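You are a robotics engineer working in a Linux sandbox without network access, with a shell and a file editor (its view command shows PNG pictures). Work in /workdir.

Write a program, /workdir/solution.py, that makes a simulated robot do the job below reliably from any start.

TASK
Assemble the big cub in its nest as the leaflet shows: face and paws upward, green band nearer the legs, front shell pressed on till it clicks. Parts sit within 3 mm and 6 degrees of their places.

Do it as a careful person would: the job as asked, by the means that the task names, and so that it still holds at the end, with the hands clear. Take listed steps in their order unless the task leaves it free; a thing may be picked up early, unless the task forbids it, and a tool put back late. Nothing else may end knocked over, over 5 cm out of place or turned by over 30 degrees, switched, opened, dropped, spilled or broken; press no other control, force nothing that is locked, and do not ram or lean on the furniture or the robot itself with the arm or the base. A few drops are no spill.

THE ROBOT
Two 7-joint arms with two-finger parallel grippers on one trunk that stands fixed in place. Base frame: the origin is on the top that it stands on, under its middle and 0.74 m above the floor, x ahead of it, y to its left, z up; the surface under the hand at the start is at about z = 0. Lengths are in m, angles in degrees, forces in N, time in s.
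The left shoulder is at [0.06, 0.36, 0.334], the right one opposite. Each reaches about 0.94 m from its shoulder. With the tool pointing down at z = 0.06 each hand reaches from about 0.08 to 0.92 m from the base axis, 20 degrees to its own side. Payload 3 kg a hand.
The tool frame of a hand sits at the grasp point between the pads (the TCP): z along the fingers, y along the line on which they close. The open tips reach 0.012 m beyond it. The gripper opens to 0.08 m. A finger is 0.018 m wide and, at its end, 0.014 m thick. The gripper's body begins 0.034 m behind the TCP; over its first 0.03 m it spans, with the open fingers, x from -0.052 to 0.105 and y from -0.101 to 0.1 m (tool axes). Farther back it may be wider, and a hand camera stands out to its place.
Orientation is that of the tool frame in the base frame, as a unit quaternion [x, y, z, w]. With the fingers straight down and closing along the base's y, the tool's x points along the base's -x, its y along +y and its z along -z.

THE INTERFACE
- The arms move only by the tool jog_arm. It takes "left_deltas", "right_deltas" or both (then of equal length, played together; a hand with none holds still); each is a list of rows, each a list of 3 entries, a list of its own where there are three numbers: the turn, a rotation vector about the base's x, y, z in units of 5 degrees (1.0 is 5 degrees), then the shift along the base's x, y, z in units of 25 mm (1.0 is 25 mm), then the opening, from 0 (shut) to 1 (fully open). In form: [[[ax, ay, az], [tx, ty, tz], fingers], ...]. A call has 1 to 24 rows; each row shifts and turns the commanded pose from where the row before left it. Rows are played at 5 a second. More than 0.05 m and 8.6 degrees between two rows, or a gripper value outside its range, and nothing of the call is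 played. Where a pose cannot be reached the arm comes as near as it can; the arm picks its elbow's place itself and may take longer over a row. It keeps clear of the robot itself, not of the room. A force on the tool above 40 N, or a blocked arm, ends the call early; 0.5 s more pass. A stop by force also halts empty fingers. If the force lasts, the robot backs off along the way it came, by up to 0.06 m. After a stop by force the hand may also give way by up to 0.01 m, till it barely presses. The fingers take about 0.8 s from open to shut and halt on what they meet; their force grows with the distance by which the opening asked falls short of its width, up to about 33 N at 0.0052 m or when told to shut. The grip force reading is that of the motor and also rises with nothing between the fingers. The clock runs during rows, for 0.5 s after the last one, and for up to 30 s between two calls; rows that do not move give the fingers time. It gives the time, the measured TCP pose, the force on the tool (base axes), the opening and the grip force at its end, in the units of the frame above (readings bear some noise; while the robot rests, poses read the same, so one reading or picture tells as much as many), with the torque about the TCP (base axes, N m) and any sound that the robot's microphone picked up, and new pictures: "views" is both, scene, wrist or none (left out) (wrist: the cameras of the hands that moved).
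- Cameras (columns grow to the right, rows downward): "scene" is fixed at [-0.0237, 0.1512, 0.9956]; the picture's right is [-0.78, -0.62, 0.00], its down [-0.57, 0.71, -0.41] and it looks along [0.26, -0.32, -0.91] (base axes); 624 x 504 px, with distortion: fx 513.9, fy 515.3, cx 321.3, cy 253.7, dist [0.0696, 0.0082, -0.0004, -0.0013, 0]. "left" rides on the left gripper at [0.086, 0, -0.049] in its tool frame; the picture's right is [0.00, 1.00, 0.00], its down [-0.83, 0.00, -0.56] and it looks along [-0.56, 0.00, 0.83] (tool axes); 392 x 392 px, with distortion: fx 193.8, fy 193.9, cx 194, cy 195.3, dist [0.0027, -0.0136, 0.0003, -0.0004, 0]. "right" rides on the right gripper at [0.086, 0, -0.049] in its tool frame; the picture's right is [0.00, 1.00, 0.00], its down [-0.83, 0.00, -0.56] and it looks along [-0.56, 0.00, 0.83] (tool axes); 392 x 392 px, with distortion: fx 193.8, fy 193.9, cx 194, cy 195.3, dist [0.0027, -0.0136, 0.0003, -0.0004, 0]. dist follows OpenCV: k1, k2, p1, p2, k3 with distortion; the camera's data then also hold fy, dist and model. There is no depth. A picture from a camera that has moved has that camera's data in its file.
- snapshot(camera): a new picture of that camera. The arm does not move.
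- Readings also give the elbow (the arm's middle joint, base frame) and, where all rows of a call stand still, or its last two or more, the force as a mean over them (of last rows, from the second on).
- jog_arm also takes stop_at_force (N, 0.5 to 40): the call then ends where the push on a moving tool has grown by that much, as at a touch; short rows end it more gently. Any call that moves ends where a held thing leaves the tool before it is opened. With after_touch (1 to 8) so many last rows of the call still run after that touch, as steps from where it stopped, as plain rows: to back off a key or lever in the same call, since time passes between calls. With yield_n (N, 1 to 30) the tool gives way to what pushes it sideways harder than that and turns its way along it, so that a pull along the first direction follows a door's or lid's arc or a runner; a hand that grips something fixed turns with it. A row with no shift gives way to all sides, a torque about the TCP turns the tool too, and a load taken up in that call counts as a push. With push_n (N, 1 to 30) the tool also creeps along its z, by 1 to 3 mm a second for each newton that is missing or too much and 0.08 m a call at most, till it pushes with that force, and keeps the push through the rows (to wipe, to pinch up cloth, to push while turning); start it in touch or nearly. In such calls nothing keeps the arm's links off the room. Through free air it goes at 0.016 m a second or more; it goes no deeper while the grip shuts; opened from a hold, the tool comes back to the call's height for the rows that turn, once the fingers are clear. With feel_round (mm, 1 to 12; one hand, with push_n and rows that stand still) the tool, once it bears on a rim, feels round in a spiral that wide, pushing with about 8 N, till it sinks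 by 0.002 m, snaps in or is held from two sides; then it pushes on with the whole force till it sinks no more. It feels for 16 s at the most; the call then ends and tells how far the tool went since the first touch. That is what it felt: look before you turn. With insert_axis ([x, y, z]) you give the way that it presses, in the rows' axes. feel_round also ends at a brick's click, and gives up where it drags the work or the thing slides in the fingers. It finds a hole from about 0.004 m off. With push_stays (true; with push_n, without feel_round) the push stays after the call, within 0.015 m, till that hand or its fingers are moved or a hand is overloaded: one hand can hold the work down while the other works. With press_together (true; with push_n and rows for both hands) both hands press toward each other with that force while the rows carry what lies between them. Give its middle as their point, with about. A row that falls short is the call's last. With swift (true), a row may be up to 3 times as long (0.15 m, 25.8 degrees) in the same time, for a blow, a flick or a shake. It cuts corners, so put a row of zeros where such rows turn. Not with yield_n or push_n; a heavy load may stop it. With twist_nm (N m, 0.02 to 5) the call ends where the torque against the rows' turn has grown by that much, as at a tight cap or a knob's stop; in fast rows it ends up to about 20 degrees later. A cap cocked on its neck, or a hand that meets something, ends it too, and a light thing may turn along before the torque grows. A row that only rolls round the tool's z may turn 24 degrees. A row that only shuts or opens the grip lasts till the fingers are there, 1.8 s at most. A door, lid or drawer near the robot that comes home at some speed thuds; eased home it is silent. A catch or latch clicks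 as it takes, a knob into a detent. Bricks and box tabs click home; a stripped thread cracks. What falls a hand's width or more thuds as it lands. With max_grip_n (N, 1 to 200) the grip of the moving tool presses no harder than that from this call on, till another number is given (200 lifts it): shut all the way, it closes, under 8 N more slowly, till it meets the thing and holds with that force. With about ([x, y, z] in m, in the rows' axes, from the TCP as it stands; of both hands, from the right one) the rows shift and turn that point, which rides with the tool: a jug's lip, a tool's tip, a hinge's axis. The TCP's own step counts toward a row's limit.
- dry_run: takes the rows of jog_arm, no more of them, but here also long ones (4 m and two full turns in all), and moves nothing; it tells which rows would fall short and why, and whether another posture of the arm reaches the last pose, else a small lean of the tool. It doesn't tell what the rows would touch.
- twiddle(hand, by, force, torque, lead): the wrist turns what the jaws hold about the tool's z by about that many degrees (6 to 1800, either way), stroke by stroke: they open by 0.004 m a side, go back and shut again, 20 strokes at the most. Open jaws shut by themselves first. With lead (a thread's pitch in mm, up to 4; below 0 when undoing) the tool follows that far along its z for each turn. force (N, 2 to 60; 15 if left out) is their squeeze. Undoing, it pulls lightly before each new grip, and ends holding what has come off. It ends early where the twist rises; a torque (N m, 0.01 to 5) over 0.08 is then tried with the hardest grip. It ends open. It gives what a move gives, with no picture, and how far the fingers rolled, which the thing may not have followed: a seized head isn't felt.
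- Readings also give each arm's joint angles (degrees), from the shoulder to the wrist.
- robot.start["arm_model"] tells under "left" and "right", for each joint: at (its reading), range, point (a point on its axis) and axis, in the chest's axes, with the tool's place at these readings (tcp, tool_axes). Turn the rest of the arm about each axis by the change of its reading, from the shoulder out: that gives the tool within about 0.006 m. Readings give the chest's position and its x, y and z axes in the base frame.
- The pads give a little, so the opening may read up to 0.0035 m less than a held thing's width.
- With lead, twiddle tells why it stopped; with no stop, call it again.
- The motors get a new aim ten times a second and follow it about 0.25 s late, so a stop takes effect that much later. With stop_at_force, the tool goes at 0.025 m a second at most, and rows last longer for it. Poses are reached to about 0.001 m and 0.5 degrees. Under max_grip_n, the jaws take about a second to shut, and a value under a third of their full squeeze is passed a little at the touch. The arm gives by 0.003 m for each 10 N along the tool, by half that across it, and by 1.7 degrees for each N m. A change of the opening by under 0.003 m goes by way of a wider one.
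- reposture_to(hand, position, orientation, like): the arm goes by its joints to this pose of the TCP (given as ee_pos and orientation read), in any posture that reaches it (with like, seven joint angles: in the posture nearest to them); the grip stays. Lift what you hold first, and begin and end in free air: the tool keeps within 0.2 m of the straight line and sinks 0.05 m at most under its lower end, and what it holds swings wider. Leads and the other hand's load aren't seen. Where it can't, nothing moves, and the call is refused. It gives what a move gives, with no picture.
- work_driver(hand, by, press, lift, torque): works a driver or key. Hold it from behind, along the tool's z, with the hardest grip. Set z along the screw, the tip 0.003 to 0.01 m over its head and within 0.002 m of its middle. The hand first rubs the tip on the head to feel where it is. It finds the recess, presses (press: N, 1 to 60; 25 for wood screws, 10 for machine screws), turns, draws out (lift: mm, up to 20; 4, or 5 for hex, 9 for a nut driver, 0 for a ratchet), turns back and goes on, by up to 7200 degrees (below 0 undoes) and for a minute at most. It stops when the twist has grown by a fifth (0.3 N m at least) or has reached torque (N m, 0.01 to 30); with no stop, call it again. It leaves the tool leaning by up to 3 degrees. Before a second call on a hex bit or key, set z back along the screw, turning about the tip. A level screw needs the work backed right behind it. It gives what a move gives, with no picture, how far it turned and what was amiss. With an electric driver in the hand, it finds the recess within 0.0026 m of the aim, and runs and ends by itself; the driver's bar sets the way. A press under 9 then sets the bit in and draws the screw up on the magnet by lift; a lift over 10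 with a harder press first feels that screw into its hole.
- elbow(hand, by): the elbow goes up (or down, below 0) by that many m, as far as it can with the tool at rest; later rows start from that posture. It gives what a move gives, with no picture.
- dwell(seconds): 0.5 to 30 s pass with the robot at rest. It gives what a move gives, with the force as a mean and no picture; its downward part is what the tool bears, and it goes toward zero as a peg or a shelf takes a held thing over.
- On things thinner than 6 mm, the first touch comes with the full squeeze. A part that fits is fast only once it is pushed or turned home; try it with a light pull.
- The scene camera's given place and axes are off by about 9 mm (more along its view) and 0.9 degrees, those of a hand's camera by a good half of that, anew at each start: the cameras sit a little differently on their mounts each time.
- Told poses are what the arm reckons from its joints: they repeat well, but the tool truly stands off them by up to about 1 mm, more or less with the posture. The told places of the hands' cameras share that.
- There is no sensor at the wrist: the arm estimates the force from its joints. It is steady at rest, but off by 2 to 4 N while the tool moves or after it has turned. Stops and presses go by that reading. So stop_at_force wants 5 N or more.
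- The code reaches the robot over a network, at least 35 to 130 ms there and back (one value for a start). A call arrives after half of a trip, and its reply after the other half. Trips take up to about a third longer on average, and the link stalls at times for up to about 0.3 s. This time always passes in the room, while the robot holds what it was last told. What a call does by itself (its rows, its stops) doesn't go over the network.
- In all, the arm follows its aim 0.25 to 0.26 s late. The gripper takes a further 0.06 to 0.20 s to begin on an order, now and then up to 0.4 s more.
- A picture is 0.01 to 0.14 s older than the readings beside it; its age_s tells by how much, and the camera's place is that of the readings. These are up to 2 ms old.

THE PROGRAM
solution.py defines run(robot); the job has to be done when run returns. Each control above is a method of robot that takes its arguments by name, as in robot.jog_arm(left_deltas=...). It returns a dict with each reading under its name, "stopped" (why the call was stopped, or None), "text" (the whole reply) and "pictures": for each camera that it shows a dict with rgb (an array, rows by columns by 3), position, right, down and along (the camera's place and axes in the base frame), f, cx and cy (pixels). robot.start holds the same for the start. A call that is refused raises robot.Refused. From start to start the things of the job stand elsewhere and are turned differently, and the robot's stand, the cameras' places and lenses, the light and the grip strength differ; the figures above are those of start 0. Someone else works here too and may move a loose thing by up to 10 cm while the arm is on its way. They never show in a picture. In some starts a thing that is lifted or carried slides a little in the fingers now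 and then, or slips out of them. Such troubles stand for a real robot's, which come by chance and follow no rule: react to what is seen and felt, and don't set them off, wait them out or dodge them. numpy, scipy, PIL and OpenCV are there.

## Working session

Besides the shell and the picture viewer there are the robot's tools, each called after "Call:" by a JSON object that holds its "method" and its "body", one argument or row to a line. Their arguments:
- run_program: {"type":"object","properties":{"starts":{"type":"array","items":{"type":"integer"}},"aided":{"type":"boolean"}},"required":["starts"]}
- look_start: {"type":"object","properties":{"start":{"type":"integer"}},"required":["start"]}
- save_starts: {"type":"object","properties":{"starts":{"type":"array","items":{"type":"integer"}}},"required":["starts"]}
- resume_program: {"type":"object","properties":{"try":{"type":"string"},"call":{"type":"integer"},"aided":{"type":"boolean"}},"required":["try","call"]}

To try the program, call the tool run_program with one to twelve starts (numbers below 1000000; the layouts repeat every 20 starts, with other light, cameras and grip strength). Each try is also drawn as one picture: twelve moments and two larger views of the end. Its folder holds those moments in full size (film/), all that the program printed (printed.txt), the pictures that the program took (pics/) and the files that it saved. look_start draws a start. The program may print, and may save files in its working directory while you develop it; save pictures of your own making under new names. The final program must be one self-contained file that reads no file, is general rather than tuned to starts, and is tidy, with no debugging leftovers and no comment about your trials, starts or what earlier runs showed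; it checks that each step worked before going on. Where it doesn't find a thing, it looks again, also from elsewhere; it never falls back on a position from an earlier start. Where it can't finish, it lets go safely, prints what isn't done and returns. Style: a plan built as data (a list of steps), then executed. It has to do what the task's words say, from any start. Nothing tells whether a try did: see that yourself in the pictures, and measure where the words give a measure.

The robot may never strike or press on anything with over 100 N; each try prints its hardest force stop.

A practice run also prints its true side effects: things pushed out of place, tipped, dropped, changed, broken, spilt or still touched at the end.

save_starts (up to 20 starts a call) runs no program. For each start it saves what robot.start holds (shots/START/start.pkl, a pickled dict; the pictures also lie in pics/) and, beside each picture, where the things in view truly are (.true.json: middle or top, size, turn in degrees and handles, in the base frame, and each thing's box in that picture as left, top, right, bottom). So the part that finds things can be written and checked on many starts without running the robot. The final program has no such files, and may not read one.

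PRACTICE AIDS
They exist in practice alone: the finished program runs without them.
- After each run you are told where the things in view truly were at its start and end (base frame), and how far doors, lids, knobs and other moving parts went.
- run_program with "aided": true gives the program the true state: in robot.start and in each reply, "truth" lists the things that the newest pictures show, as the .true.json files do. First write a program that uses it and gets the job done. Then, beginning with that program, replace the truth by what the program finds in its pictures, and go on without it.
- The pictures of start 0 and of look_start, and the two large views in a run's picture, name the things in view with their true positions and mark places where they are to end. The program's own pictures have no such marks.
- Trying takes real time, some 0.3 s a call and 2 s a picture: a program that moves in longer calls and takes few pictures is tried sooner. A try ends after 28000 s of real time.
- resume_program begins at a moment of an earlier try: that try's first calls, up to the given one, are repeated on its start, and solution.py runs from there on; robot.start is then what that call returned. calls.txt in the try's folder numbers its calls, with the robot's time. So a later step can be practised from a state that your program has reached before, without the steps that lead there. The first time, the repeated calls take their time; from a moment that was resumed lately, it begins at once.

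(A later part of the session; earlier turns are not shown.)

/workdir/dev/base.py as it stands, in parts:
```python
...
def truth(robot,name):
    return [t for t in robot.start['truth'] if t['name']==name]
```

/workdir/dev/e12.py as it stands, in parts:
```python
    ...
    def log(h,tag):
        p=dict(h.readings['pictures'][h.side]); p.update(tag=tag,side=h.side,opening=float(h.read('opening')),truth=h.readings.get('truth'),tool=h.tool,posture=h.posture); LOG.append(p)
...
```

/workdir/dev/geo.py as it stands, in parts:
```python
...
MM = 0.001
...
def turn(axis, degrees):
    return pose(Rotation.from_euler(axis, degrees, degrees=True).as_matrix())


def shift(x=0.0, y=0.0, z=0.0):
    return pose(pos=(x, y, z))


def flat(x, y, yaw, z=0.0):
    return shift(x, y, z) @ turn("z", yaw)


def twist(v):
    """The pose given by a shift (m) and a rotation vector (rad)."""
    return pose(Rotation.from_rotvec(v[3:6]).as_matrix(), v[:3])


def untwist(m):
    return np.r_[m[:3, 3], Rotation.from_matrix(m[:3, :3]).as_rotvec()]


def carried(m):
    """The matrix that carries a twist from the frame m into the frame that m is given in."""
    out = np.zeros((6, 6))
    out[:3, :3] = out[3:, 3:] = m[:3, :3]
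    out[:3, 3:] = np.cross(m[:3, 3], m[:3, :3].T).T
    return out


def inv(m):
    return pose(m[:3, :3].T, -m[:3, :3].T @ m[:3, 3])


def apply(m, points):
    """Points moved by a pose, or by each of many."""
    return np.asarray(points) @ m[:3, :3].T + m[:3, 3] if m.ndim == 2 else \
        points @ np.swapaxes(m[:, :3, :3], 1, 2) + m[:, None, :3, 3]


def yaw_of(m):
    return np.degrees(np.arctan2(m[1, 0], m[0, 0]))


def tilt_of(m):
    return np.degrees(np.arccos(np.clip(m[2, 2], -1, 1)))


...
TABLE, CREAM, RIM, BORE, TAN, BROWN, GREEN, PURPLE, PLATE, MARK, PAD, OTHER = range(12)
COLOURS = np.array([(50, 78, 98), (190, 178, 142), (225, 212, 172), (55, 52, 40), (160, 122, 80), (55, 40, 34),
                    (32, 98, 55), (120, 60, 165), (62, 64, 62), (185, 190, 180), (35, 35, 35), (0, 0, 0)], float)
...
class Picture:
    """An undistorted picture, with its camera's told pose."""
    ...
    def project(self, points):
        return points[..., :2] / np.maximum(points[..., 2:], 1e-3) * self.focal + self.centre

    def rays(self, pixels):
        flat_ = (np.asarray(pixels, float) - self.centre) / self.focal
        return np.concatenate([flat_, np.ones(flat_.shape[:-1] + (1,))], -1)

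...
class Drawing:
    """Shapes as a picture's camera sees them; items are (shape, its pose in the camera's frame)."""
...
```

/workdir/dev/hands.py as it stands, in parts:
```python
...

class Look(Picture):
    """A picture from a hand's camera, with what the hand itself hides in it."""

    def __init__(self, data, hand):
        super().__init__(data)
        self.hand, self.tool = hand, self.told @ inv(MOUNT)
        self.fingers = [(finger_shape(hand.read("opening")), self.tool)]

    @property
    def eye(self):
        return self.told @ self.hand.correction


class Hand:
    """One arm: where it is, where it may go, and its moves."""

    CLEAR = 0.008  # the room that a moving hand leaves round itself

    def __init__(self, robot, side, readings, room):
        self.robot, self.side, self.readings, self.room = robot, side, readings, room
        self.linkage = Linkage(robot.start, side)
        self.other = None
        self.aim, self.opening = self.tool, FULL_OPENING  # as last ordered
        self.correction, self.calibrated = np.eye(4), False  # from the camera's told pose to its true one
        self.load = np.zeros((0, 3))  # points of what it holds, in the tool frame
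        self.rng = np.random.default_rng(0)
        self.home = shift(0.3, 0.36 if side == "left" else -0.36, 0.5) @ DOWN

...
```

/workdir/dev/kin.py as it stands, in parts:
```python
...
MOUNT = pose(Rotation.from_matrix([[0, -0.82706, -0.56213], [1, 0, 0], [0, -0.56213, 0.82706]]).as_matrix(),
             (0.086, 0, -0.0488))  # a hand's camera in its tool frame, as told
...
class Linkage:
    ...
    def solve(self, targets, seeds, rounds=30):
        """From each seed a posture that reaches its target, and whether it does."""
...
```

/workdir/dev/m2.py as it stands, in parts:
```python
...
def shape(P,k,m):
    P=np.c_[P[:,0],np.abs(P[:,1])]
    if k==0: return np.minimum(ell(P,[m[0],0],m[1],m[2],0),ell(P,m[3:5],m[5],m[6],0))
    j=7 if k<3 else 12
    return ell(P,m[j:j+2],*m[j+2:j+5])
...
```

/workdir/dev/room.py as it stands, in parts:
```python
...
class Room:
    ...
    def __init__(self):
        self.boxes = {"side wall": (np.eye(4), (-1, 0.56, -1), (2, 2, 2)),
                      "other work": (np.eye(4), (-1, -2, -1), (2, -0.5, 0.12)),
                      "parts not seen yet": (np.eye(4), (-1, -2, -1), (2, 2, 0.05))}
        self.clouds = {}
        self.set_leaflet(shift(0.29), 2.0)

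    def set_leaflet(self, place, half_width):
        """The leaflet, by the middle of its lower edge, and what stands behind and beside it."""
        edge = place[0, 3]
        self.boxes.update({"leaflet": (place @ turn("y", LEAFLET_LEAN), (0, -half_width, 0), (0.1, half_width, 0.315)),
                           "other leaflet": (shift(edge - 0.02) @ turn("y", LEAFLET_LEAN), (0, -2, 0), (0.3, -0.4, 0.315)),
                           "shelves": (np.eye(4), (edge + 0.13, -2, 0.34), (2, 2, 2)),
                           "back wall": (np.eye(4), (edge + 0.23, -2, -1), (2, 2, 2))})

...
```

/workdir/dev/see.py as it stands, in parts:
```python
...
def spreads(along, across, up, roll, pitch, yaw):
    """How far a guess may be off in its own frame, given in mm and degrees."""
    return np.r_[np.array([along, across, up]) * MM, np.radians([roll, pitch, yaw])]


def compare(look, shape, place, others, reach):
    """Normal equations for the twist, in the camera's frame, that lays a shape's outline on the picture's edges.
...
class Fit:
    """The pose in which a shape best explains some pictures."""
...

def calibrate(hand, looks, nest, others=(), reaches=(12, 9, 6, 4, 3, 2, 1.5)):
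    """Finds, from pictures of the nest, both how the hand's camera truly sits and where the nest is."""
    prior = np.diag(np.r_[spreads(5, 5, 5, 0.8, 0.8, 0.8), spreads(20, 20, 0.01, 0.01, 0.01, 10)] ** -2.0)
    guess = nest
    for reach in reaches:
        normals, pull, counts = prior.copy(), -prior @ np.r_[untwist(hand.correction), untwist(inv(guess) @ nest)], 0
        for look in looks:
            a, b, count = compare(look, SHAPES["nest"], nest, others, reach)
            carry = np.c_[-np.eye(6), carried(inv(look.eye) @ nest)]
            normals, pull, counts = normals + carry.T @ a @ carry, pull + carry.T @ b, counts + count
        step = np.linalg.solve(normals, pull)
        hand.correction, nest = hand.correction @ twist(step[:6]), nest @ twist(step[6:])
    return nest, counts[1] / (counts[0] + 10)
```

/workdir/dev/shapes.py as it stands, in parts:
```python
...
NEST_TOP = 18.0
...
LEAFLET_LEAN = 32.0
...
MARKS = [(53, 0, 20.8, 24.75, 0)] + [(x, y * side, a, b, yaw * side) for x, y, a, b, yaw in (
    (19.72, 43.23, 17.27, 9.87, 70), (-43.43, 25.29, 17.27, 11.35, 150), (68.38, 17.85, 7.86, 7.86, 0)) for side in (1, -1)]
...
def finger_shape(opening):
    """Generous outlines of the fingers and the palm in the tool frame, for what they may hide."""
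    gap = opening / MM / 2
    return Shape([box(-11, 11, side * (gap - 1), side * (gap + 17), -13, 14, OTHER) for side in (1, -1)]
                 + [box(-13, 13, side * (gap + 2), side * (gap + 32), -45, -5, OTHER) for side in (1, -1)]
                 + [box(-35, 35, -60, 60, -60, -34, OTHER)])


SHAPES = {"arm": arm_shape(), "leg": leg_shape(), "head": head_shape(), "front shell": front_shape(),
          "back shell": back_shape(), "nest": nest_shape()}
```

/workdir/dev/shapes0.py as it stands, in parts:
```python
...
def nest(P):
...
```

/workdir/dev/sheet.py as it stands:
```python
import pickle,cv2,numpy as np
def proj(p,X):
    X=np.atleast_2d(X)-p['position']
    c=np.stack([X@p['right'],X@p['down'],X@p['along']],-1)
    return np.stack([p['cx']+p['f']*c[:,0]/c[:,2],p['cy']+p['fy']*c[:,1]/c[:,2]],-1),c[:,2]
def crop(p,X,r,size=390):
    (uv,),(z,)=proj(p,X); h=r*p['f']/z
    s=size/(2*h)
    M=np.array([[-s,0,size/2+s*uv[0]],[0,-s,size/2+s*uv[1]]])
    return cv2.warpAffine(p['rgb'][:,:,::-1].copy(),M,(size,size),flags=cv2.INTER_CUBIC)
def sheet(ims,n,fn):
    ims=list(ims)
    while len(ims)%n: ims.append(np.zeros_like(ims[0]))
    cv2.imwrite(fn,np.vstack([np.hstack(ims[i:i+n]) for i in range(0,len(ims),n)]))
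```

Call:
{"method": "run_program", "body": {
  "starts": [10,11,12,13,15,16,17,18],
  "aided": true
}}

```text
start 10: the program ran to its end; ended at 19 s after 14 calls; force stops 0; side effects: none; picture: runs/015_start10/film.png
truly, at the start (base frame, m): back shell middle [0.281, 0.166, 0.014], turned -88.0 degrees; big cub arm middle [0.243, -0.173, 0.009], turned 98.0 degrees; big cub arm middle [0.113, -0.06, 0.009], turned 5.0 degrees; big cub leg middle [0.414, -0.191, 0.014], turned 11.0 degrees; big cub leg middle [0.354, -0.252, 0.014], turned 110.0 degrees; big cub head middle [0.364, 0.2, 0.018], turned 83.0 degrees; front shell middle [0.403, 0.113, 0.009], turned 102.0 degrees; big cub leaflet middle [0.575, 0.022, 0.133], turned -84.0 degrees; top plate middle [0.345, -0.495, 0.007], turned -87.0 degrees
truly, at the end (base frame, m): back shell middle [0.281, 0.166, 0.014], turned -88.0 degrees; big cub arm middle [0.243, -0.173, 0.009], turned 98.0 degrees; big cub arm middle [0.113, -0.06, 0.009], turned 5.0 degrees; big cub leg middle [0.414, -0.191, 0.014], turned 11.0 degrees; big cub leg middle [0.354, -0.252, 0.014], turned 110.0 degrees; big cub head middle [0.364, 0.2, 0.018], turned 83.0 degrees; front shell middle [0.403, 0.113, 0.009], turned 102.0 degrees; big cub leaflet middle [0.575, 0.022, 0.133], turned -84.0 degrees

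start 11: the program ran to its end; ended at 19 s after 15 calls; force stops 0; side effects: none; picture: runs/015_start11/film.png
truly, at the start (base frame, m): back shell middle [0.225, 0.265, 0.014], turned -74.0 degrees; big cub arm middle [0.17, -0.072, 0.009], turned -32.0 degrees; big cub arm middle [0.388, -0.241, 0.009], turned 12.0 degrees; big cub leg middle [0.399, -0.008, 0.014], turned 15.0 degrees; big cub leg middle [0.413, -0.147, 0.014], turned 147.0 degrees; big cub head middle [0.366, 0.328, 0.018], turned -139.0 degrees; front shell middle [0.385, 0.23, 0.009], turned 55.0 degrees; big cub leaflet middle [0.557, 0.128, 0.133], turned -93.0 degrees
truly, at the end (base frame, m): back shell middle [0.225, 0.265, 0.014], turned -74.0 degrees; big cub arm middle [0.17, -0.072, 0.009], turned -32.0 degrees; big cub arm middle [0.388, -0.241, 0.009], turned 12.0 degrees; big cub leg middle [0.399, -0.008, 0.014], turned 15.0 degrees; big cub leg middle [0.413, -0.147, 0.014], turned 147.0 degrees; big cub head middle [0.366, 0.328, 0.018], turned -139.0 degrees; front shell middle [0.385, 0.23, 0.009], turned 55.0 degrees; cavity insert middle [0.255, -0.387, 0.011], turned -96.0 degrees; top plate middle [0.345, -0.395, 0.007], turned -87.0 degrees

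start 12: the program ran to its end; ended at 23 s after 16 calls; force stops 0; side effects: none; picture: runs/015_start12/film.png
truly, at the start (base frame, m): back shell middle [0.15, 0.219, 0.014], turned 120.0 degrees; big cub arm middle [0.288, -0.169, 0.009], turned 104.0 degrees; big cub arm middle [0.4, 0.054, 0.009], turned -8.0 degrees; big cub leg middle [0.295, -0.005, 0.014], turned -14.0 degrees; big cub leg middle [0.395, -0.067, 0.014], turned 61.0 degrees; big cub head middle [0.336, 0.375, 0.018], turned 151.0 degrees; front shell middle [0.381, 0.276, 0.009], turned -73.0 degrees; big cub leaflet middle [0.562, 0.184, 0.133], turned -88.0 degrees
truly, at the end (base frame, m): back shell middle [0.15, 0.219, 0.014], turned 120.0 degrees; big cub arm middle [0.288, -0.169, 0.009], turned 104.0 degrees; big cub arm middle [0.4, 0.054, 0.009], turned -8.0 degrees; big cub leg middle [0.295, -0.005, 0.014], turned -14.0 degrees; big cub leg middle [0.395, -0.067, 0.014], turned 61.0 degrees; big cub head middle [0.336, 0.375, 0.018], turned 151.0 degrees; front shell middle [0.381, 0.276, 0.009], turned -73.0 degrees; cavity insert middle [0.255, -0.337, 0.011], turned -96.0 degrees; top plate middle [0.345, -0.345, 0.007], turned -87.0 degrees; cavity insert middle [0.255, -0.405, 0.011], turned -82.0 degrees

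start 13: the program ran to its end; ended at 20 s after 15 calls; force stops 0; side effects: none; picture: runs/015_start13/film.png
truly, at the start (base frame, m): back shell middle [0.124, 0.198, 0.014], turned -49.0 degrees; big cub arm middle [0.258, -0.236, 0.009], turned 74.0 degrees; big cub arm middle [0.359, -0.112, 0.009], turned 59.0 degrees; big cub leg middle [0.341, -0.056, 0.014], turned 105.0 degrees; big cub leg middle [0.192, -0.119, 0.014], turned -19.0 degrees; big cub head middle [0.108, 0.029, 0.018], turned -70.0 degrees; front shell middle [0.313, 0.243, 0.009], turned -28.0 degrees; big cub leaflet middle [0.525, -0.004, 0.133], turned -97.0 degrees; top plate middle [0.295, -0.395, 0.007], turned -87.0 degrees
truly, at the end (base frame, m): back shell middle [0.124, 0.198, 0.014], turned -49.0 degrees; big cub arm middle [0.258, -0.236, 0.009], turned 74.0 degrees; big cub arm middle [0.359, -0.112, 0.009], turned 59.0 degrees; big cub leg middle [0.341, -0.056, 0.014], turned 105.0 degrees; big cub leg middle [0.192, -0.119, 0.014], turned -19.0 degrees; big cub head middle [0.108, 0.029, 0.018], turned -70.0 degrees; front shell middle [0.313, 0.243, 0.009], turned -28.0 degrees; big cub leaflet middle [0.525, -0.004, 0.133], turned -97.0 degrees; cavity insert middle [0.205, -0.387, 0.011], turned -96.0 degrees; top plate middle [0.295, -0.395, 0.007], turned -87.0 degrees

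start 15: the program ran to its end; ended at 20 s after 15 calls; force stops 0; side effects: none; picture: runs/015_start15/film.png
truly, at the start (base frame, m): back shell middle [0.112, 0.13, 0.014], turned -72.0 degrees; big cub arm middle [0.2, -0.213, 0.009], turned 172.0 degrees; big cub arm middle [0.0, -0.194, 0.009], turned 4.0 degrees; big cub leg middle [0.107, -0.171, 0.014], turned -170.0 degrees; big cub leg middle [0.246, -0.279, 0.014], turned 165.0 degrees; big cub head middle [0.007, 0.121, 0.018], turned -73.0 degrees; big cub leaflet middle [0.402, -0.082, 0.133], turned -85.0 degrees; top plate middle [0.195, -0.495, 0.007], turned -87.0 degrees
truly, at the end (base frame, m): back shell middle [0.112, 0.13, 0.014], turned -72.0 degrees; big cub arm middle [0.2, -0.213, 0.009], turned 172.0 degrees; big cub arm middle [0.0, -0.194, 0.009], turned 4.0 degrees; big cub leg middle [0.107, -0.171, 0.014], turned -170.0 degrees; big cub leg middle [0.246, -0.279, 0.014], turned 165.0 degrees; big cub head middle [0.007, 0.121, 0.018], turned -73.0 degrees; front shell middle [0.214, 0.148, 0.009], turned -20.0 degrees; big cub leaflet middle [0.402, -0.082, 0.133], turned -85.0 degrees

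start 16: the program ran to its end; ended at 18 s after 14 calls; force stops 0; side effects: none; picture: runs/015_start16/film.png
truly, at the start (base frame, m): back shell middle [0.112, 0.085, 0.014], turned -79.0 degrees; big cub arm middle [0.198, -0.12, 0.009], turned -126.0 degrees; big cub arm middle [0.321, -0.102, 0.009], turned 108.0 degrees; big cub leg middle [0.335, -0.151, 0.014], turned -108.0 degrees; big cub leg middle [0.278, -0.221, 0.014], turned 177.0 degrees; big cub head middle [0.029, 0.112, 0.018], turned 172.0 degrees; front shell middle [0.311, 0.22, 0.009], turned -121.0 degrees; big cub leaflet middle [0.515, -0.071, 0.133], turned -93.0 degrees; top plate middle [0.295, -0.445, 0.007], turned -87.0 degrees; cavity insert middle [0.205, -0.437, 0.011], turned -96.0 degrees
truly, at the end (base frame, m): back shell middle [0.112, 0.085, 0.014], turned -79.0 degrees; big cub arm middle [0.198, -0.12, 0.009], turned -126.0 degrees; big cub arm middle [0.321, -0.102, 0.009], turned 108.0 degrees; big cub leg middle [0.335, -0.151, 0.014], turned -108.0 degrees; big cub leg middle [0.278, -0.221, 0.014], turned 177.0 degrees; big cub head middle [0.029, 0.112, 0.018], turned 172.0 degrees; front shell middle [0.311, 0.22, 0.009], turned -121.0 degrees; big cub leaflet middle [0.515, -0.071, 0.133], turned -93.0 degrees

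start 17: the program ran to its end; ended at 19 s after 14 calls; force stops 0; side effects: none; picture: runs/015_start17/film.png
truly, at the start (base frame, m): back shell middle [0.246, 0.207, 0.014], turned -62.0 degrees; big cub arm middle [0.125, 0.019, 0.009], turned 20.0 degrees; big cub arm middle [0.183, -0.24, 0.009], turned 159.0 degrees; big cub leg middle [0.275, -0.085, 0.014], turned -117.0 degrees; big cub leg middle [0.329, -0.183, 0.014], turned -79.0 degrees; big cub head middle [0.092, 0.224, 0.018], turned -99.0 degrees; front shell middle [0.339, 0.163, 0.009], turned -53.0 degrees; big cub leaflet middle [0.528, -0.046, 0.133], turned -100.0 degrees
truly, at the end (base frame, m): back shell middle [0.246, 0.207, 0.014], turned -62.0 degrees; big cub arm middle [0.125, 0.019, 0.009], turned 20.0 degrees; big cub arm middle [0.183, -0.24, 0.009], turned 159.0 degrees; big cub leg middle [0.275, -0.085, 0.014], turned -117.0 degrees; big cub leg middle [0.329, -0.183, 0.014], turned -79.0 degrees; big cub head middle [0.092, 0.224, 0.018], turned -99.0 degrees; front shell middle [0.339, 0.163, 0.009], turned -53.0 degrees; big cub leaflet middle [0.528, -0.046, 0.133], turned -100.0 degrees

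start 18: the program ran to its end; ended at 19 s after 14 calls; force stops 0; side effects: none; picture: runs/015_start18/film.png
truly, at the start (base frame, m): back shell middle [0.098, 0.152, 0.014], turned -78.0 degrees; big cub arm middle [0.353, -0.052, 0.009], turned -154.0 degrees; big cub arm middle [0.345, -0.143, 0.009], turned 161.0 degrees; big cub leg middle [0.274, -0.113, 0.014], turned 11.0 degrees; big cub leg middle [0.192, -0.195, 0.014], turned -65.0 degrees; big cub head middle [0.428, 0.296, 0.018], turned -102.0 degrees; front shell middle [0.356, 0.178, 0.009], turned -86.0 degrees; big cub leaflet middle [0.53, 0.021, 0.133], turned -88.0 degrees
truly, at the end (base frame, m): back shell middle [0.098, 0.152, 0.014], turned -78.0 degrees; big cub arm middle [0.353, -0.052, 0.009], turned -154.0 degrees; big cub arm middle [0.345, -0.143, 0.009], turned 161.0 degrees; big cub leg middle [0.274, -0.113, 0.014], turned 11.0 degrees; big cub leg middle [0.192, -0.195, 0.014], turned -65.0 degrees; big cub head middle [0.428, 0.296, 0.018], turned -102.0 degrees; front shell middle [0.356, 0.178, 0.009], turned -86.0 degrees; big cub leaflet middle [0.53, 0.021, 0.133], turned -88.0 degrees
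```

```bash
cd /workdir && sed -i 's/(0.3, -0.4, 0.315)/(0.3, -0.36, 0.315)/; s/(2, -0.5, 0.12)/(2, -0.45, 0.1)/' dev/room.py && python3 - <<'EOF'
import pickle,numpy as np,cv2,sys
sys.path.insert(0,'dev')
from hands import *
ims=[]
for n in (11,12,15,16):
    for p in pickle.load(open(f'/workdir/runs/015_start{n}/log.pkl','rb')):
        ims.append(p['rgb']); print((untwist(inv(MOUNT)@inv(p['tool'])@Picture(p).told)*1000).round(1),p['posture'].round())
cv2.imwrite('/workdir/v.png',np.vstack([np.hstack(ims[:4]),np.hstack(ims[4:])])[...,::-1])
EOF
```

```text
[ 0.3 -0.3  0.2  0.2 -0.7 -0.4] [ 26. -38.  17. 152.  23.  82.  32.]
[-0.5  0.6 -0.3 -1.1  1.3  0.8] [ 48. -34.  -0. 151.  15.  77.  43.]
[ 0.5  0.2  0.3  2.  -3.3  0.4] [ 28. -38.  15. 152.  22.  82.  33.]
[ 0.6 -0.2 -0.4  1.4  0.1  1. ] [ 48. -34.  -0. 151.  15.  77.  42.]
[-0.  -0.2 -0.2  1.3 -2.7 -0.4] [ 28. -38.  15. 152.  22.  82.  33.]
[-0.7  0.6 -0.  -1.6  0.1 -1.6] [ 48. -34.  -0. 151.  15.  77.  42.]
[ 0.1 -0.2 -0.1 -0.1 -1.6 -0.7] [ 26. -38.  17. 152.  23.  82.  32.]
[-0.4  0.8 -0.1 -0.7  1.3  1.1] [ 48. -34.  -0. 151.  15.  77.  42.]
```

View /workdir/v.png

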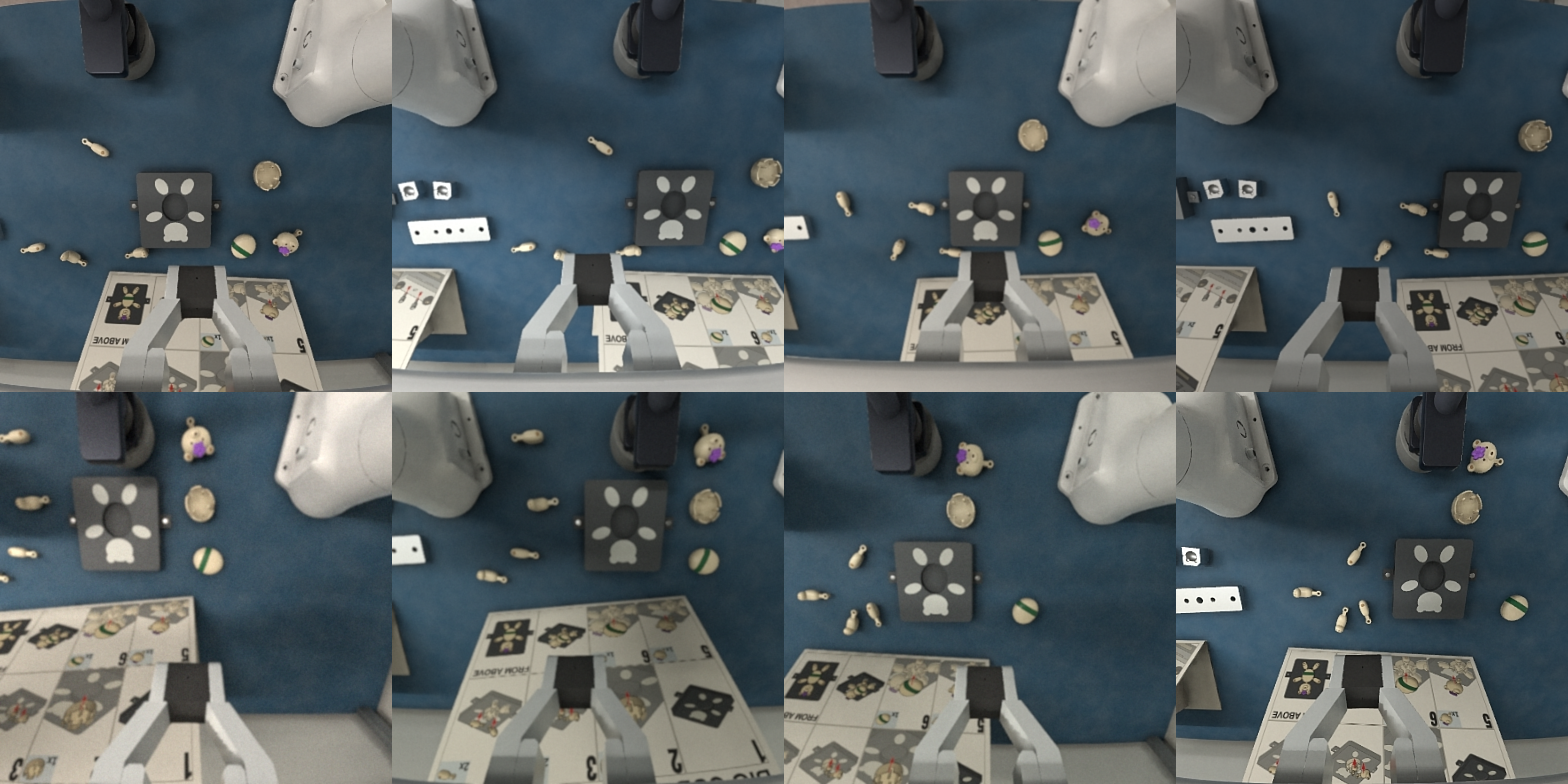

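```bash
cd /workdir/dev && python3 - <<'EOF'
import pickle,numpy as np,cv2
from sheet import *
ims=[]
for n,k in ((11,0),(15,0),(16,1)):
    p=pickle.load(open(f'/workdir/runs/015_start{n}/log.pkl','rb'))[k]
    ts=[t for t in p['truth'] if 'leaflet' not in t['name'] and ('cub' in t['name'] or 'shell' in t['name'])]
    row=[crop(p,np.array(t['centre']),0.055,200) for t in ts][:7]
    ims+=row+[np.zeros((200,200,3),np.uint8)]*(7-len(row))
L=pickle.load(open('/workdir/runs/010_start6/log.pkl','rb')); print([p['tag'] for p in L])
row=[]
for p in L:
    if 'hover' in p['tag'] or ' at' in p['tag'] or p['tag'] in('at',): row.append(crop(p,np.array([0.22,0.196,0.014]),0.045,200))
for p in L[-3:]: row.append(crop(p,np.array([0.24,0.03,0.024]),0.045,200))
L=pickle.load(open('/workdir/runs/003_start6/log.pkl','rb')) if 0 else []
sheet(ims+row,7,'/workdir/v.png')
EOF
```

```text
['nest', 'nest', 'nest', 'nest', 'nest', 'nest', 'nest', 'nest', 'nest', 'nest', 'back hover', 'back at', 'back shut', 'back lifted', 'back over', 'back down', 'back open', 'back placed', 'back placed', 'back placed']
```

View /workdir/v.png

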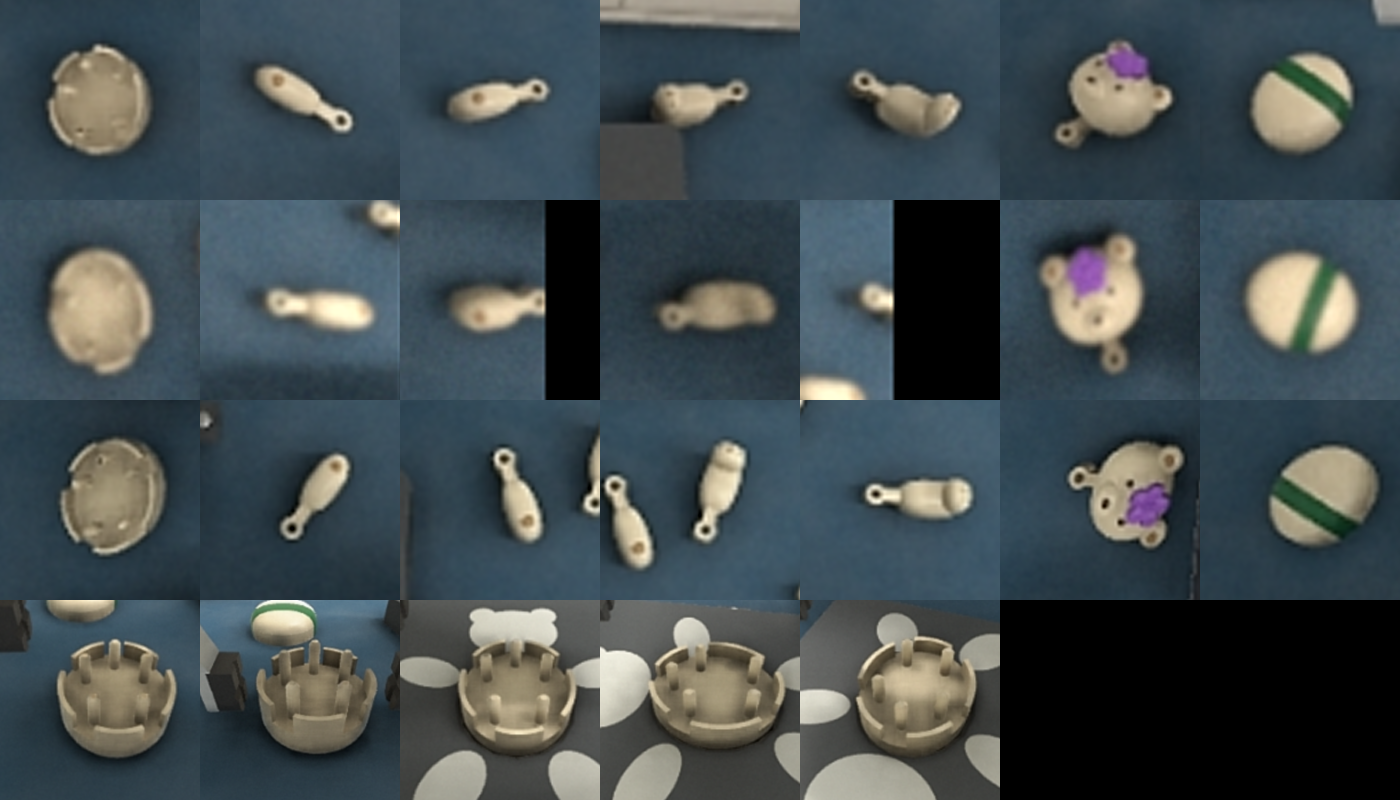

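```bash
cd /workdir/dev && python3 - <<'EOF'
import pickle,numpy as np,cv2,glob
from sheet import *
np.set_printoptions(suppress=True,linewidth=170,precision=2)
rows=[]
for f in sorted(glob.glob('../runs/01[45]_start*/log.pkl')):
    for p in pickle.load(open(f,'rb')):
        im=cv2.GaussianBlur(p['rgb'].astype(np.float32),(0,0),1.0)+2
        u=np.log(im[...,0]/im[...,2]); v=np.log(im[...,1])-0.5*np.log(im[...,0]*im[...,2]); g=im.mean(2)
        tab=(u<-0.35)&(g>30); t=np.median(im[tab],0)
        # white things: bright, large
        w=(g>100)&(np.abs(u)<0.4); w=cv2.erode(w.astype(np.uint8),np.ones((15,15)))>0; w[:,:]&=True
        wm=np.median(im[w],0)
        c=[]
        for th in p['truth']:
            if th['name'] in('back shell','front shell'):
                (uv,),_=proj(p,np.array(th['centre'])); x,y=uv.round().astype(int)
                if 15<x<377 and 15<y<377:
                    q=im[y-14:y+15,x-14:x+15].reshape(-1,3); q=q[(q.mean(1)>t.mean()*1.3)&(q[:,0]>q[:,2])]
                    if len(q)>50: c.append(np.median(q,0))
        if not c: continue
        c=np.mean(c,0)
        uv=lambda a:[np.log(a[0]/a[2]),np.log(a[1])-0.5*np.log(a[0]*a[2]),a.mean()]
        rows.append(uv(t)+uv(wm)+uv(c))
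R=np.array(rows); print(R[::2]); print(R.mean(0),R.std(0))
print('cream-table',(R[:,6:8]-R[:,:2]).mean(0),(R[:,6:8]-R[:,:2]).std(0),'cream-white',(R[:,6:8]-R[:,3:5]).mean(0),(R[:,6:8]-R[:,3:5]).std(0), 'white-table',(R[:,3:5]-R[:,:2]).std(0))
EOF
```

```text
[[ -0.5    0.07  67.3    0.07   0.01 156.28   0.25   0.05 142.56]
 [ -0.57   0.08  54.44   0.03   0.02 130.61   0.22   0.06 114.43]
 [ -0.55   0.08  67.74   0.04   0.03 145.57   0.08   0.04 140.44]
 [ -0.52   0.08  68.12   0.05   0.02 154.06   0.23   0.06 145.16]
 [ -0.47   0.09  70.3    0.1    0.02 158.24   0.29   0.07 142.41]
 [ -0.5    0.11  74.74   0.07   0.04 166.78   0.26   0.09 149.57]
 [ -0.55   0.07  72.77   0.02   0.   170.1    0.2    0.05 150.2 ]
 [ -0.48   0.09  89.07   0.09   0.03 162.78   0.04   0.03 174.99]
 [ -0.53   0.08  79.7    0.07   0.02 155.27   0.1    0.03 158.53]
 [ -0.47   0.11  63.7    0.08   0.05 143.56   0.28   0.09 127.62]
 [ -0.53   0.08  73.3    0.03   0.02 169.83   0.19   0.06 174.22]
 [ -0.52   0.08  56.16   0.09   0.02 133.33   0.25   0.06 112.07]
 [ -0.37   0.09  75.32   0.22   0.03 150.65   0.4    0.07 160.18]
 [ -0.5    0.1   57.6    0.1    0.04 143.64   0.28   0.08 122.2 ]
 [ -0.5    0.08  64.92   0.07   0.03 141.36   0.26   0.07 137.65]
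 [ -0.47   0.06  73.27   0.1    0.   151.09   0.29   0.05 136.35]
 [ -0.5    0.08  67.51   0.06   0.02 144.75   0.26   0.07 137.87]]
[ -0.51   0.08  70.42   0.06   0.02 158.74   0.22   0.06 147.29] [ 0.06  0.01  6.96  0.06  0.01 12.95  0.08  0.02 14.9 ]
cream-table [ 0.73 -0.02] [0.06 0.01] cream-white [0.15 0.04] [0.06 0.01] white-table [0.02 0.  ]
```

```bash
cd /workdir/dev && python3 - <<'EOF'
s=open('see.py').read()
s=s[:s.index('def calibrate(')]
s+='''def calibrate(hand, sightings):
    """From pictures of the nest, each with the pose fitted to it: how the hand's camera truly sits, and the nest."""
    views = [(look, inv(look.eye) @ place, *compare(look, SHAPES["nest"], place, (), 1.5)[:2])
             for look, place in sightings]
    prior = np.diag(np.r_[spreads(5, 5, 12, 0.7, 0.7, 0.7), spreads(50, 50, 0.01, 0.01, 0.01, 20)] ** -2.0)
    guess = nest = level(sightings[-1][1])
    for _ in range(4):
        normals, pull = prior.copy(), -prior @ np.r_[untwist(hand.correction), untwist(inv(guess) @ nest)]
        for look, fitted, a, b in views:
            expected = inv(look.eye) @ nest
            carry = np.c_[-np.eye(6), carried(expected)]
            normals += carry.T @ a @ carry
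            pull += carry.T @ (b + a @ untwist(fitted @ inv(expected)))
        step = np.linalg.solve(normals, pull)
        hand.correction, nest = hand.correction @ twist(step[:6]), nest @ twist(step[6:])
    return nest
'''
open('see.py','w').write(s)
s=open('geo.py').read()
s=s.replace('''def tilt_of(m):''','''def level(m, z=0.0):
    return flat(m[0, 3], m[1, 3], yaw_of(m), z)


def tilt_of(m):''')
open('geo.py','w').write(s)
s=open('hands.py').read()
s=s.replace('''        self.fingers = [(finger_shape(hand.read("opening")), self.tool)]
''','''        self.fingers = [(finger_shape(hand.read("opening")), self.tool)]
        if hand.balance is None:
            hand.balance = white_balance(self.rgb)
        self.rgb *= hand.balance
''')
s=s.replace('''        return self.told @ self.hand.correction
''','''        return self.told @ self.hand.correction

    def read_at(self, image, points):
        """An image's values where points of the room show in it; 0 beyond its border."""
        pixels = np.rint(self.project(apply(inv(self.eye), points))).astype(int)
        x, y = np.moveaxis(np.clip(pixels, -1, self.size) + 1, -1, 0)
        return np.pad(image, 1)[y, x]

    def point_at(self, pixel, height):
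        ray = self.eye[:3, :3] @ self.rays(pixel)
        return self.eye[:3, 3] + ray * (height - self.eye[2, 3]) / min(ray[2], -1e-3)

    def covered(self, items):
        """Which pixels the fingers and these shapes cover."""
        items = [(shape, inv(self.eye) @ place) for shape, place in [*items, *self.fingers]]
        return Drawing(self, items, (np.zeros(2), self.size - 1), 1).owner >= 0
''')
s=s.replace('''class Look(Picture):''','''def white_balance(rgb):
    """Gains that give the table its usual hue."""
    gains = np.ones(3)
    for _ in range(2):
        r, g, b = np.moveaxis(rgb * gains, 2, 0)
        table = (b > 1.25 * r) & (g > 30)
        gains = COLOURS[TABLE] / np.median(rgb[table], 0) if table.any() else gains
    return (gains / gains.mean()).astype(np.float32)


class Look(Picture):''')
s=s.replace('''        self.correction, self.calibrated = np.eye(4), False  # from the camera's told pose to its true one
''','''        self.correction = np.eye(4)  # from the camera's told pose to its true one
        self.balance = None
''')
open('hands.py','w').write(s)
s=open('geo.py').read()
s=s.replace('COLOURS = np.array([(50, 78, 98),','COLOURS = np.array([(52, 75, 94),')
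open('geo.py','w').write(s)
EOF
cat > find.py <<'EOF'
from see import *


# ---------------------------------------------------------------- finding things in pictures

def ramp(values, low, high):
    return np.clip((values - low) / (high - low), 0, 1)


def hues(look):
    """For each pixel: how warm, how green and how bright it is."""
    r, g, b = np.moveaxis(np.maximum(cv2.GaussianBlur(look.rgb, (0, 0), 0.6), 0) + 3, 2, 0)
    return (r - b) / (r + b), (2 * g - r - b) / (2 * g + r + b), (r + g + b) / 3


def find_leaflet(looks):
    """The middle of the leaflet's lower edge, as a pose; None if there is no such edge."""
    maps = []
    for look in looks:
        warm, _, bright = hues(look)
        paper = ramp(warm, -0.15, -0.05) * ramp(bright, 70, 100)
        maps.append((paper - ramp(warm, -0.12, -0.2)) * ~look.covered([]))
    along, up = np.linspace(-0.2, 0.2, 21), np.linspace(0.01, 0.12, 6)
    best, grids = np.array([0.42, 0.03, 0]), ((0.2, 0.3, 24), (0.02, 0.03, 3))
    for span, margins in zip(grids, ((0.012,), (0.003, 0.006))):
        pairs = [[(0, y, m * side) for y in along] + [(0, e * (0.21 - m * side), z) for e in (1, -1) for z in up]
                 for side in (1, -1) for m in margins]
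        points = apply(turn("y", LEAFLET_LEAN), np.concatenate(pairs))
        tries = best + np.mgrid[-1:1:41j, -1:1:31j, -1:1:13j].reshape(3, -1).T * span
        turns = pose_many(tries)
        score = sum(look.read_at(m, apply(turns, points).reshape(-1, 3)).reshape(len(tries), 2, -1).mean(2) @ (1, -1)
                    for look, m in zip(looks, maps))
        best = tries[score.argmax()]
    return flat(*best) if score.max() > 0.25 * len(looks) else None


def pose_many(rows):
    out = np.tile(np.eye(4), (len(rows), 1, 1))
    out[:, :3, :3], out[:, :2, 3] = Rotation.from_euler("z", rows[:, 2:], degrees=True).as_matrix(), rows[:, :2]
    return out


def find_nest(look):
    """The nest as one picture shows it, by the marks on its top; None if it doesn't."""
    cell, half = 0.003, 150
    grid = np.dstack([*(np.mgrid[-half:half, -half:half] * cell), np.full((2 * half, 2 * half), NEST_TOP * MM)])
    plate = np.mgrid[-24:31, -25:26].transpose(1, 2, 0) * cell / MM
    marks = np.any([np.linalg.norm((plate - (x, y)) @ turn("z", yaw)[:2, :2] / (a, b), axis=2) < 1
                    for x, y, a, b, yaw in MARKS], 0).astype(np.float32)
    warm, _, bright = hues(look)
    image = (np.log(bright / 60) * ramp(warm, -0.2, -0.1) * ~look.covered([])).astype(np.float32)
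    best = (0.5, None)
    for yaw in range(0, 360, 6):
        frame = flat(0.25, 0, yaw)
        score = cv2.matchTemplate(look.read_at(image, apply(frame, grid)) + 0.02 * (np.indices(grid.shape[:2]).sum(0) % 2).astype(np.float32), marks, cv2.TM_CCOEFF_NORMED)
        i, j = np.unravel_index(score.argmax(), score.shape)
        if score[i, j] > best[0]:
            best = score[i, j], frame @ shift((i - half + 24) * cell, (j - half + 25) * cell)
    if best[1] is not None:
        fit = Fit([look], SHAPES["nest"], best[1], spreads(15, 15, 20, 1, 1, 5), reaches=(12, 9, 6, 4, 3, 2, 1.5))
        print(round(best[0],2),round(fit.match,2),end=' ')
        if fit.match > 0.6:
            return fit.place
EOF
cat > off.py <<'EOF'
# offline helpers
from find import *
import pickle,glob,time
np.set_printoptions(suppress=True,linewidth=170)
def fmt(X): return f"{(X[:3,3]*1000).round(1)} {Rotation.from_matrix(X[:3,:3]).as_euler('ZYX',degrees=True).round(1)}"
class FH:
    def __init__(s): s.correction=np.eye(4); s.balance=None; s.op=0
    def read(s,n): return s.op
def looks(f,hands=None):
    hands=hands or {'left':FH(),'right':FH()}; out=[]
    for p in pickle.load(open(f,'rb')):
        h=hands[p['side']]; h.op=p['opening']
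        if 'H' in p: h.correction=p['H']
        k=Look(p,h); k.p=p; out.append(k)
    return out
TR=pickle.load(open('/workdir/dev/truth.pkl','rb'))
EOF
cat > t2.py <<'EOF'
from off import *
for f in sorted(glob.glob('../runs/01[45]_start*/log.pkl')):
    n=int(f.split('start')[1].split('/')[0]); ks=looks(f)
    t=time.time(); L=find_leaflet(ks); t1=time.time()-t
    tr=[x for x in TR[n] if x['name']=='big cub leaflet'][0]; T=flat(*tr['centre'][:2],tr['yaw']+90)@shift(-0.0965)
    print(n,'leaflet err',fmt(inv(T)@L) if L is not None else None,round(t1,1),end=' | ')
    for k in ks:
        t=time.time(); N=find_nest(k); print(fmt(N) if N is not None else None,round(time.time()-t,1),end=' | ')
    print()
EOF
python3 t2.py
```

```text
0 leaflet err [ 3.3 -2.8  0. ] [-0.  0.  0.] 1.0 | 0.55 0.26 None 0.8 | 0.72 0.94 [294.9 -21.9  -0.8] [-0.4 -0.5  0.2] 0.8 | 
1 leaflet err [-3.4  4.7  0. ] [0.5 0.  0. ] 0.9 | 0.56 0.27 None 0.9 | None 0.7 | 
2 leaflet err [5.1 2.2 0. ] [-0.5  0.   0. ] 0.9 | 0.58 0.42 None 0.8 | 0.7 0.92 [290.  -15.8   4. ] [ 0.3 -0.2  0.2] 0.8 | 
3 leaflet err [ 1.  -1.2  0. ] [1. 0. 0.] 1.0 | 0.62 0.91 [288.6  36.8 -10. ] [-0.2  0.   0.2] 0.9 | None 0.6 | 
4 leaflet err [-3.4 -5.7  0. ] [0.5 0.  0. ] 0.9 | 0.56 0.19 None 1.0 | 0.51 0.64 [135.2  52.6   2.7] [-114.1    0.2   -0. ] 0.9 | 
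5 leaflet err [5.4 5.5 0. ] [0.5 0.  0. ] 0.9 | 0.58 0.25 None 0.8 | None 0.7 | 
6 leaflet err [-7.4  6.6  0. ] [0.5 0.  0. ] 1.4 | 0.57 0.26 None 1.5 | None 0.9 | 
7 leaflet err [ 0.6 -5.4  0. ] [-0.5  0.   0. ] 1.0 | 0.7 0.95 [286.2  84.4   8.3] [-0.2  0.  -0.1] 0.9 | None 0.8 | 
8 leaflet err [-0.2  8.3  0. ] [2.5 0.  0. ] 1.0 | 0.55 0.21 None 0.8 | 0.65 0.94 [290.3 -24.4   8.6] [-0.1 -0.3  0.2] 0.8 | 
9 leaflet err [-11.6   3.1   0. ] [0.5 0.  0. ] 0.9 | 0.68 0.94 [287.6  84.  -10.8] [ 0.2 -0.5  0.3] 0.8 | 0.53 0.27 None 0.9 | 
10 leaflet err [3.4 3.8 0. ] [0.5 0.  0. ] 0.8 | 0.83 0.96 [291.7 -20.1   6.9] [ 0.1 -0.1 -0.3] 0.7 | 0.86 0.96 [287.  -24.6   8. ] [-0.1  0.  -0.3] 0.7 | 
11 leaflet err [-3.7  0.8  0. ] [0. 0. 0.] 0.9 | 0.88 0.96 [289.6  80.1   4.1] [ 0.1 -0.  -0.1] 0.8 | 0.88 0.96 [286.5  78.7   0.2] [ 0.3 -0.4 -0.3] 0.9 | 
12 leaflet err [-0.2  9.4  0. ] [0.5 0.  0. ] 1.2 | 0.88 0.96 [288.1 134.2  -1.1] [ 0.1 -0.2  0.1] 0.9 | 0.9 0.96 [287.2 123.2   5.1] [-0.2  0.5  0.1] 1.0 | 
13 leaflet err [-4.2 -0.3  0. ] [-0.5  0.   0. ] 1.0 | 0.9 0.96 [237.2  78.6   0.3] [-0.3 -0.1 -0.2] 0.8 | 0.91 0.96 [240.5  78.9  -1.2] [-0.2  0.2  0. ] 0.9 | 
15 leaflet err [-1.  -1.5  0. ] [-0.  0.  0.] 0.9 | 0.82 0.97 [136.9 -19.9  12.4] [-0.5 -0.1  0.3] 0.8 | 0.87 0.96 [140.9 -29.2   4.3] [-0.1 -0.1 -0.3] 0.8 | 
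16 leaflet err [ 7.5 -1.7  0. ] [-0.  0.  0.] 1.0 | 0.88 0.96 [246.4  32.9   4.4] [-0.4 -0.3 -0.1] 0.9 | 0.89 0.96 [242.8  21.7   4.1] [-0.3 -0.3 -0.2] 0.8 | 
17 leaflet err [-5.3 -9.8  0. ] [-1.  0.  0.] 0.8 | 0.85 0.96 [231.8  26.    0.3] [-0.3 -0.  -0.1] 0.7 | 0.88 0.96 [238.8  32.3   7.8] [ 0.3 -0.2  0.1] 0.8 | 
18 leaflet err [  2.8 -19.7   0. ] [0.5 0.  0. ] 1.0 | 0.88 0.96 [241.7  24.    7.3] [-0.4 -0.1 -0.3] 0.8 | 0.87 0.96 [235.2  25.6   8.9] [-0.2 -0.2 -0.7] 0.8 | 
```

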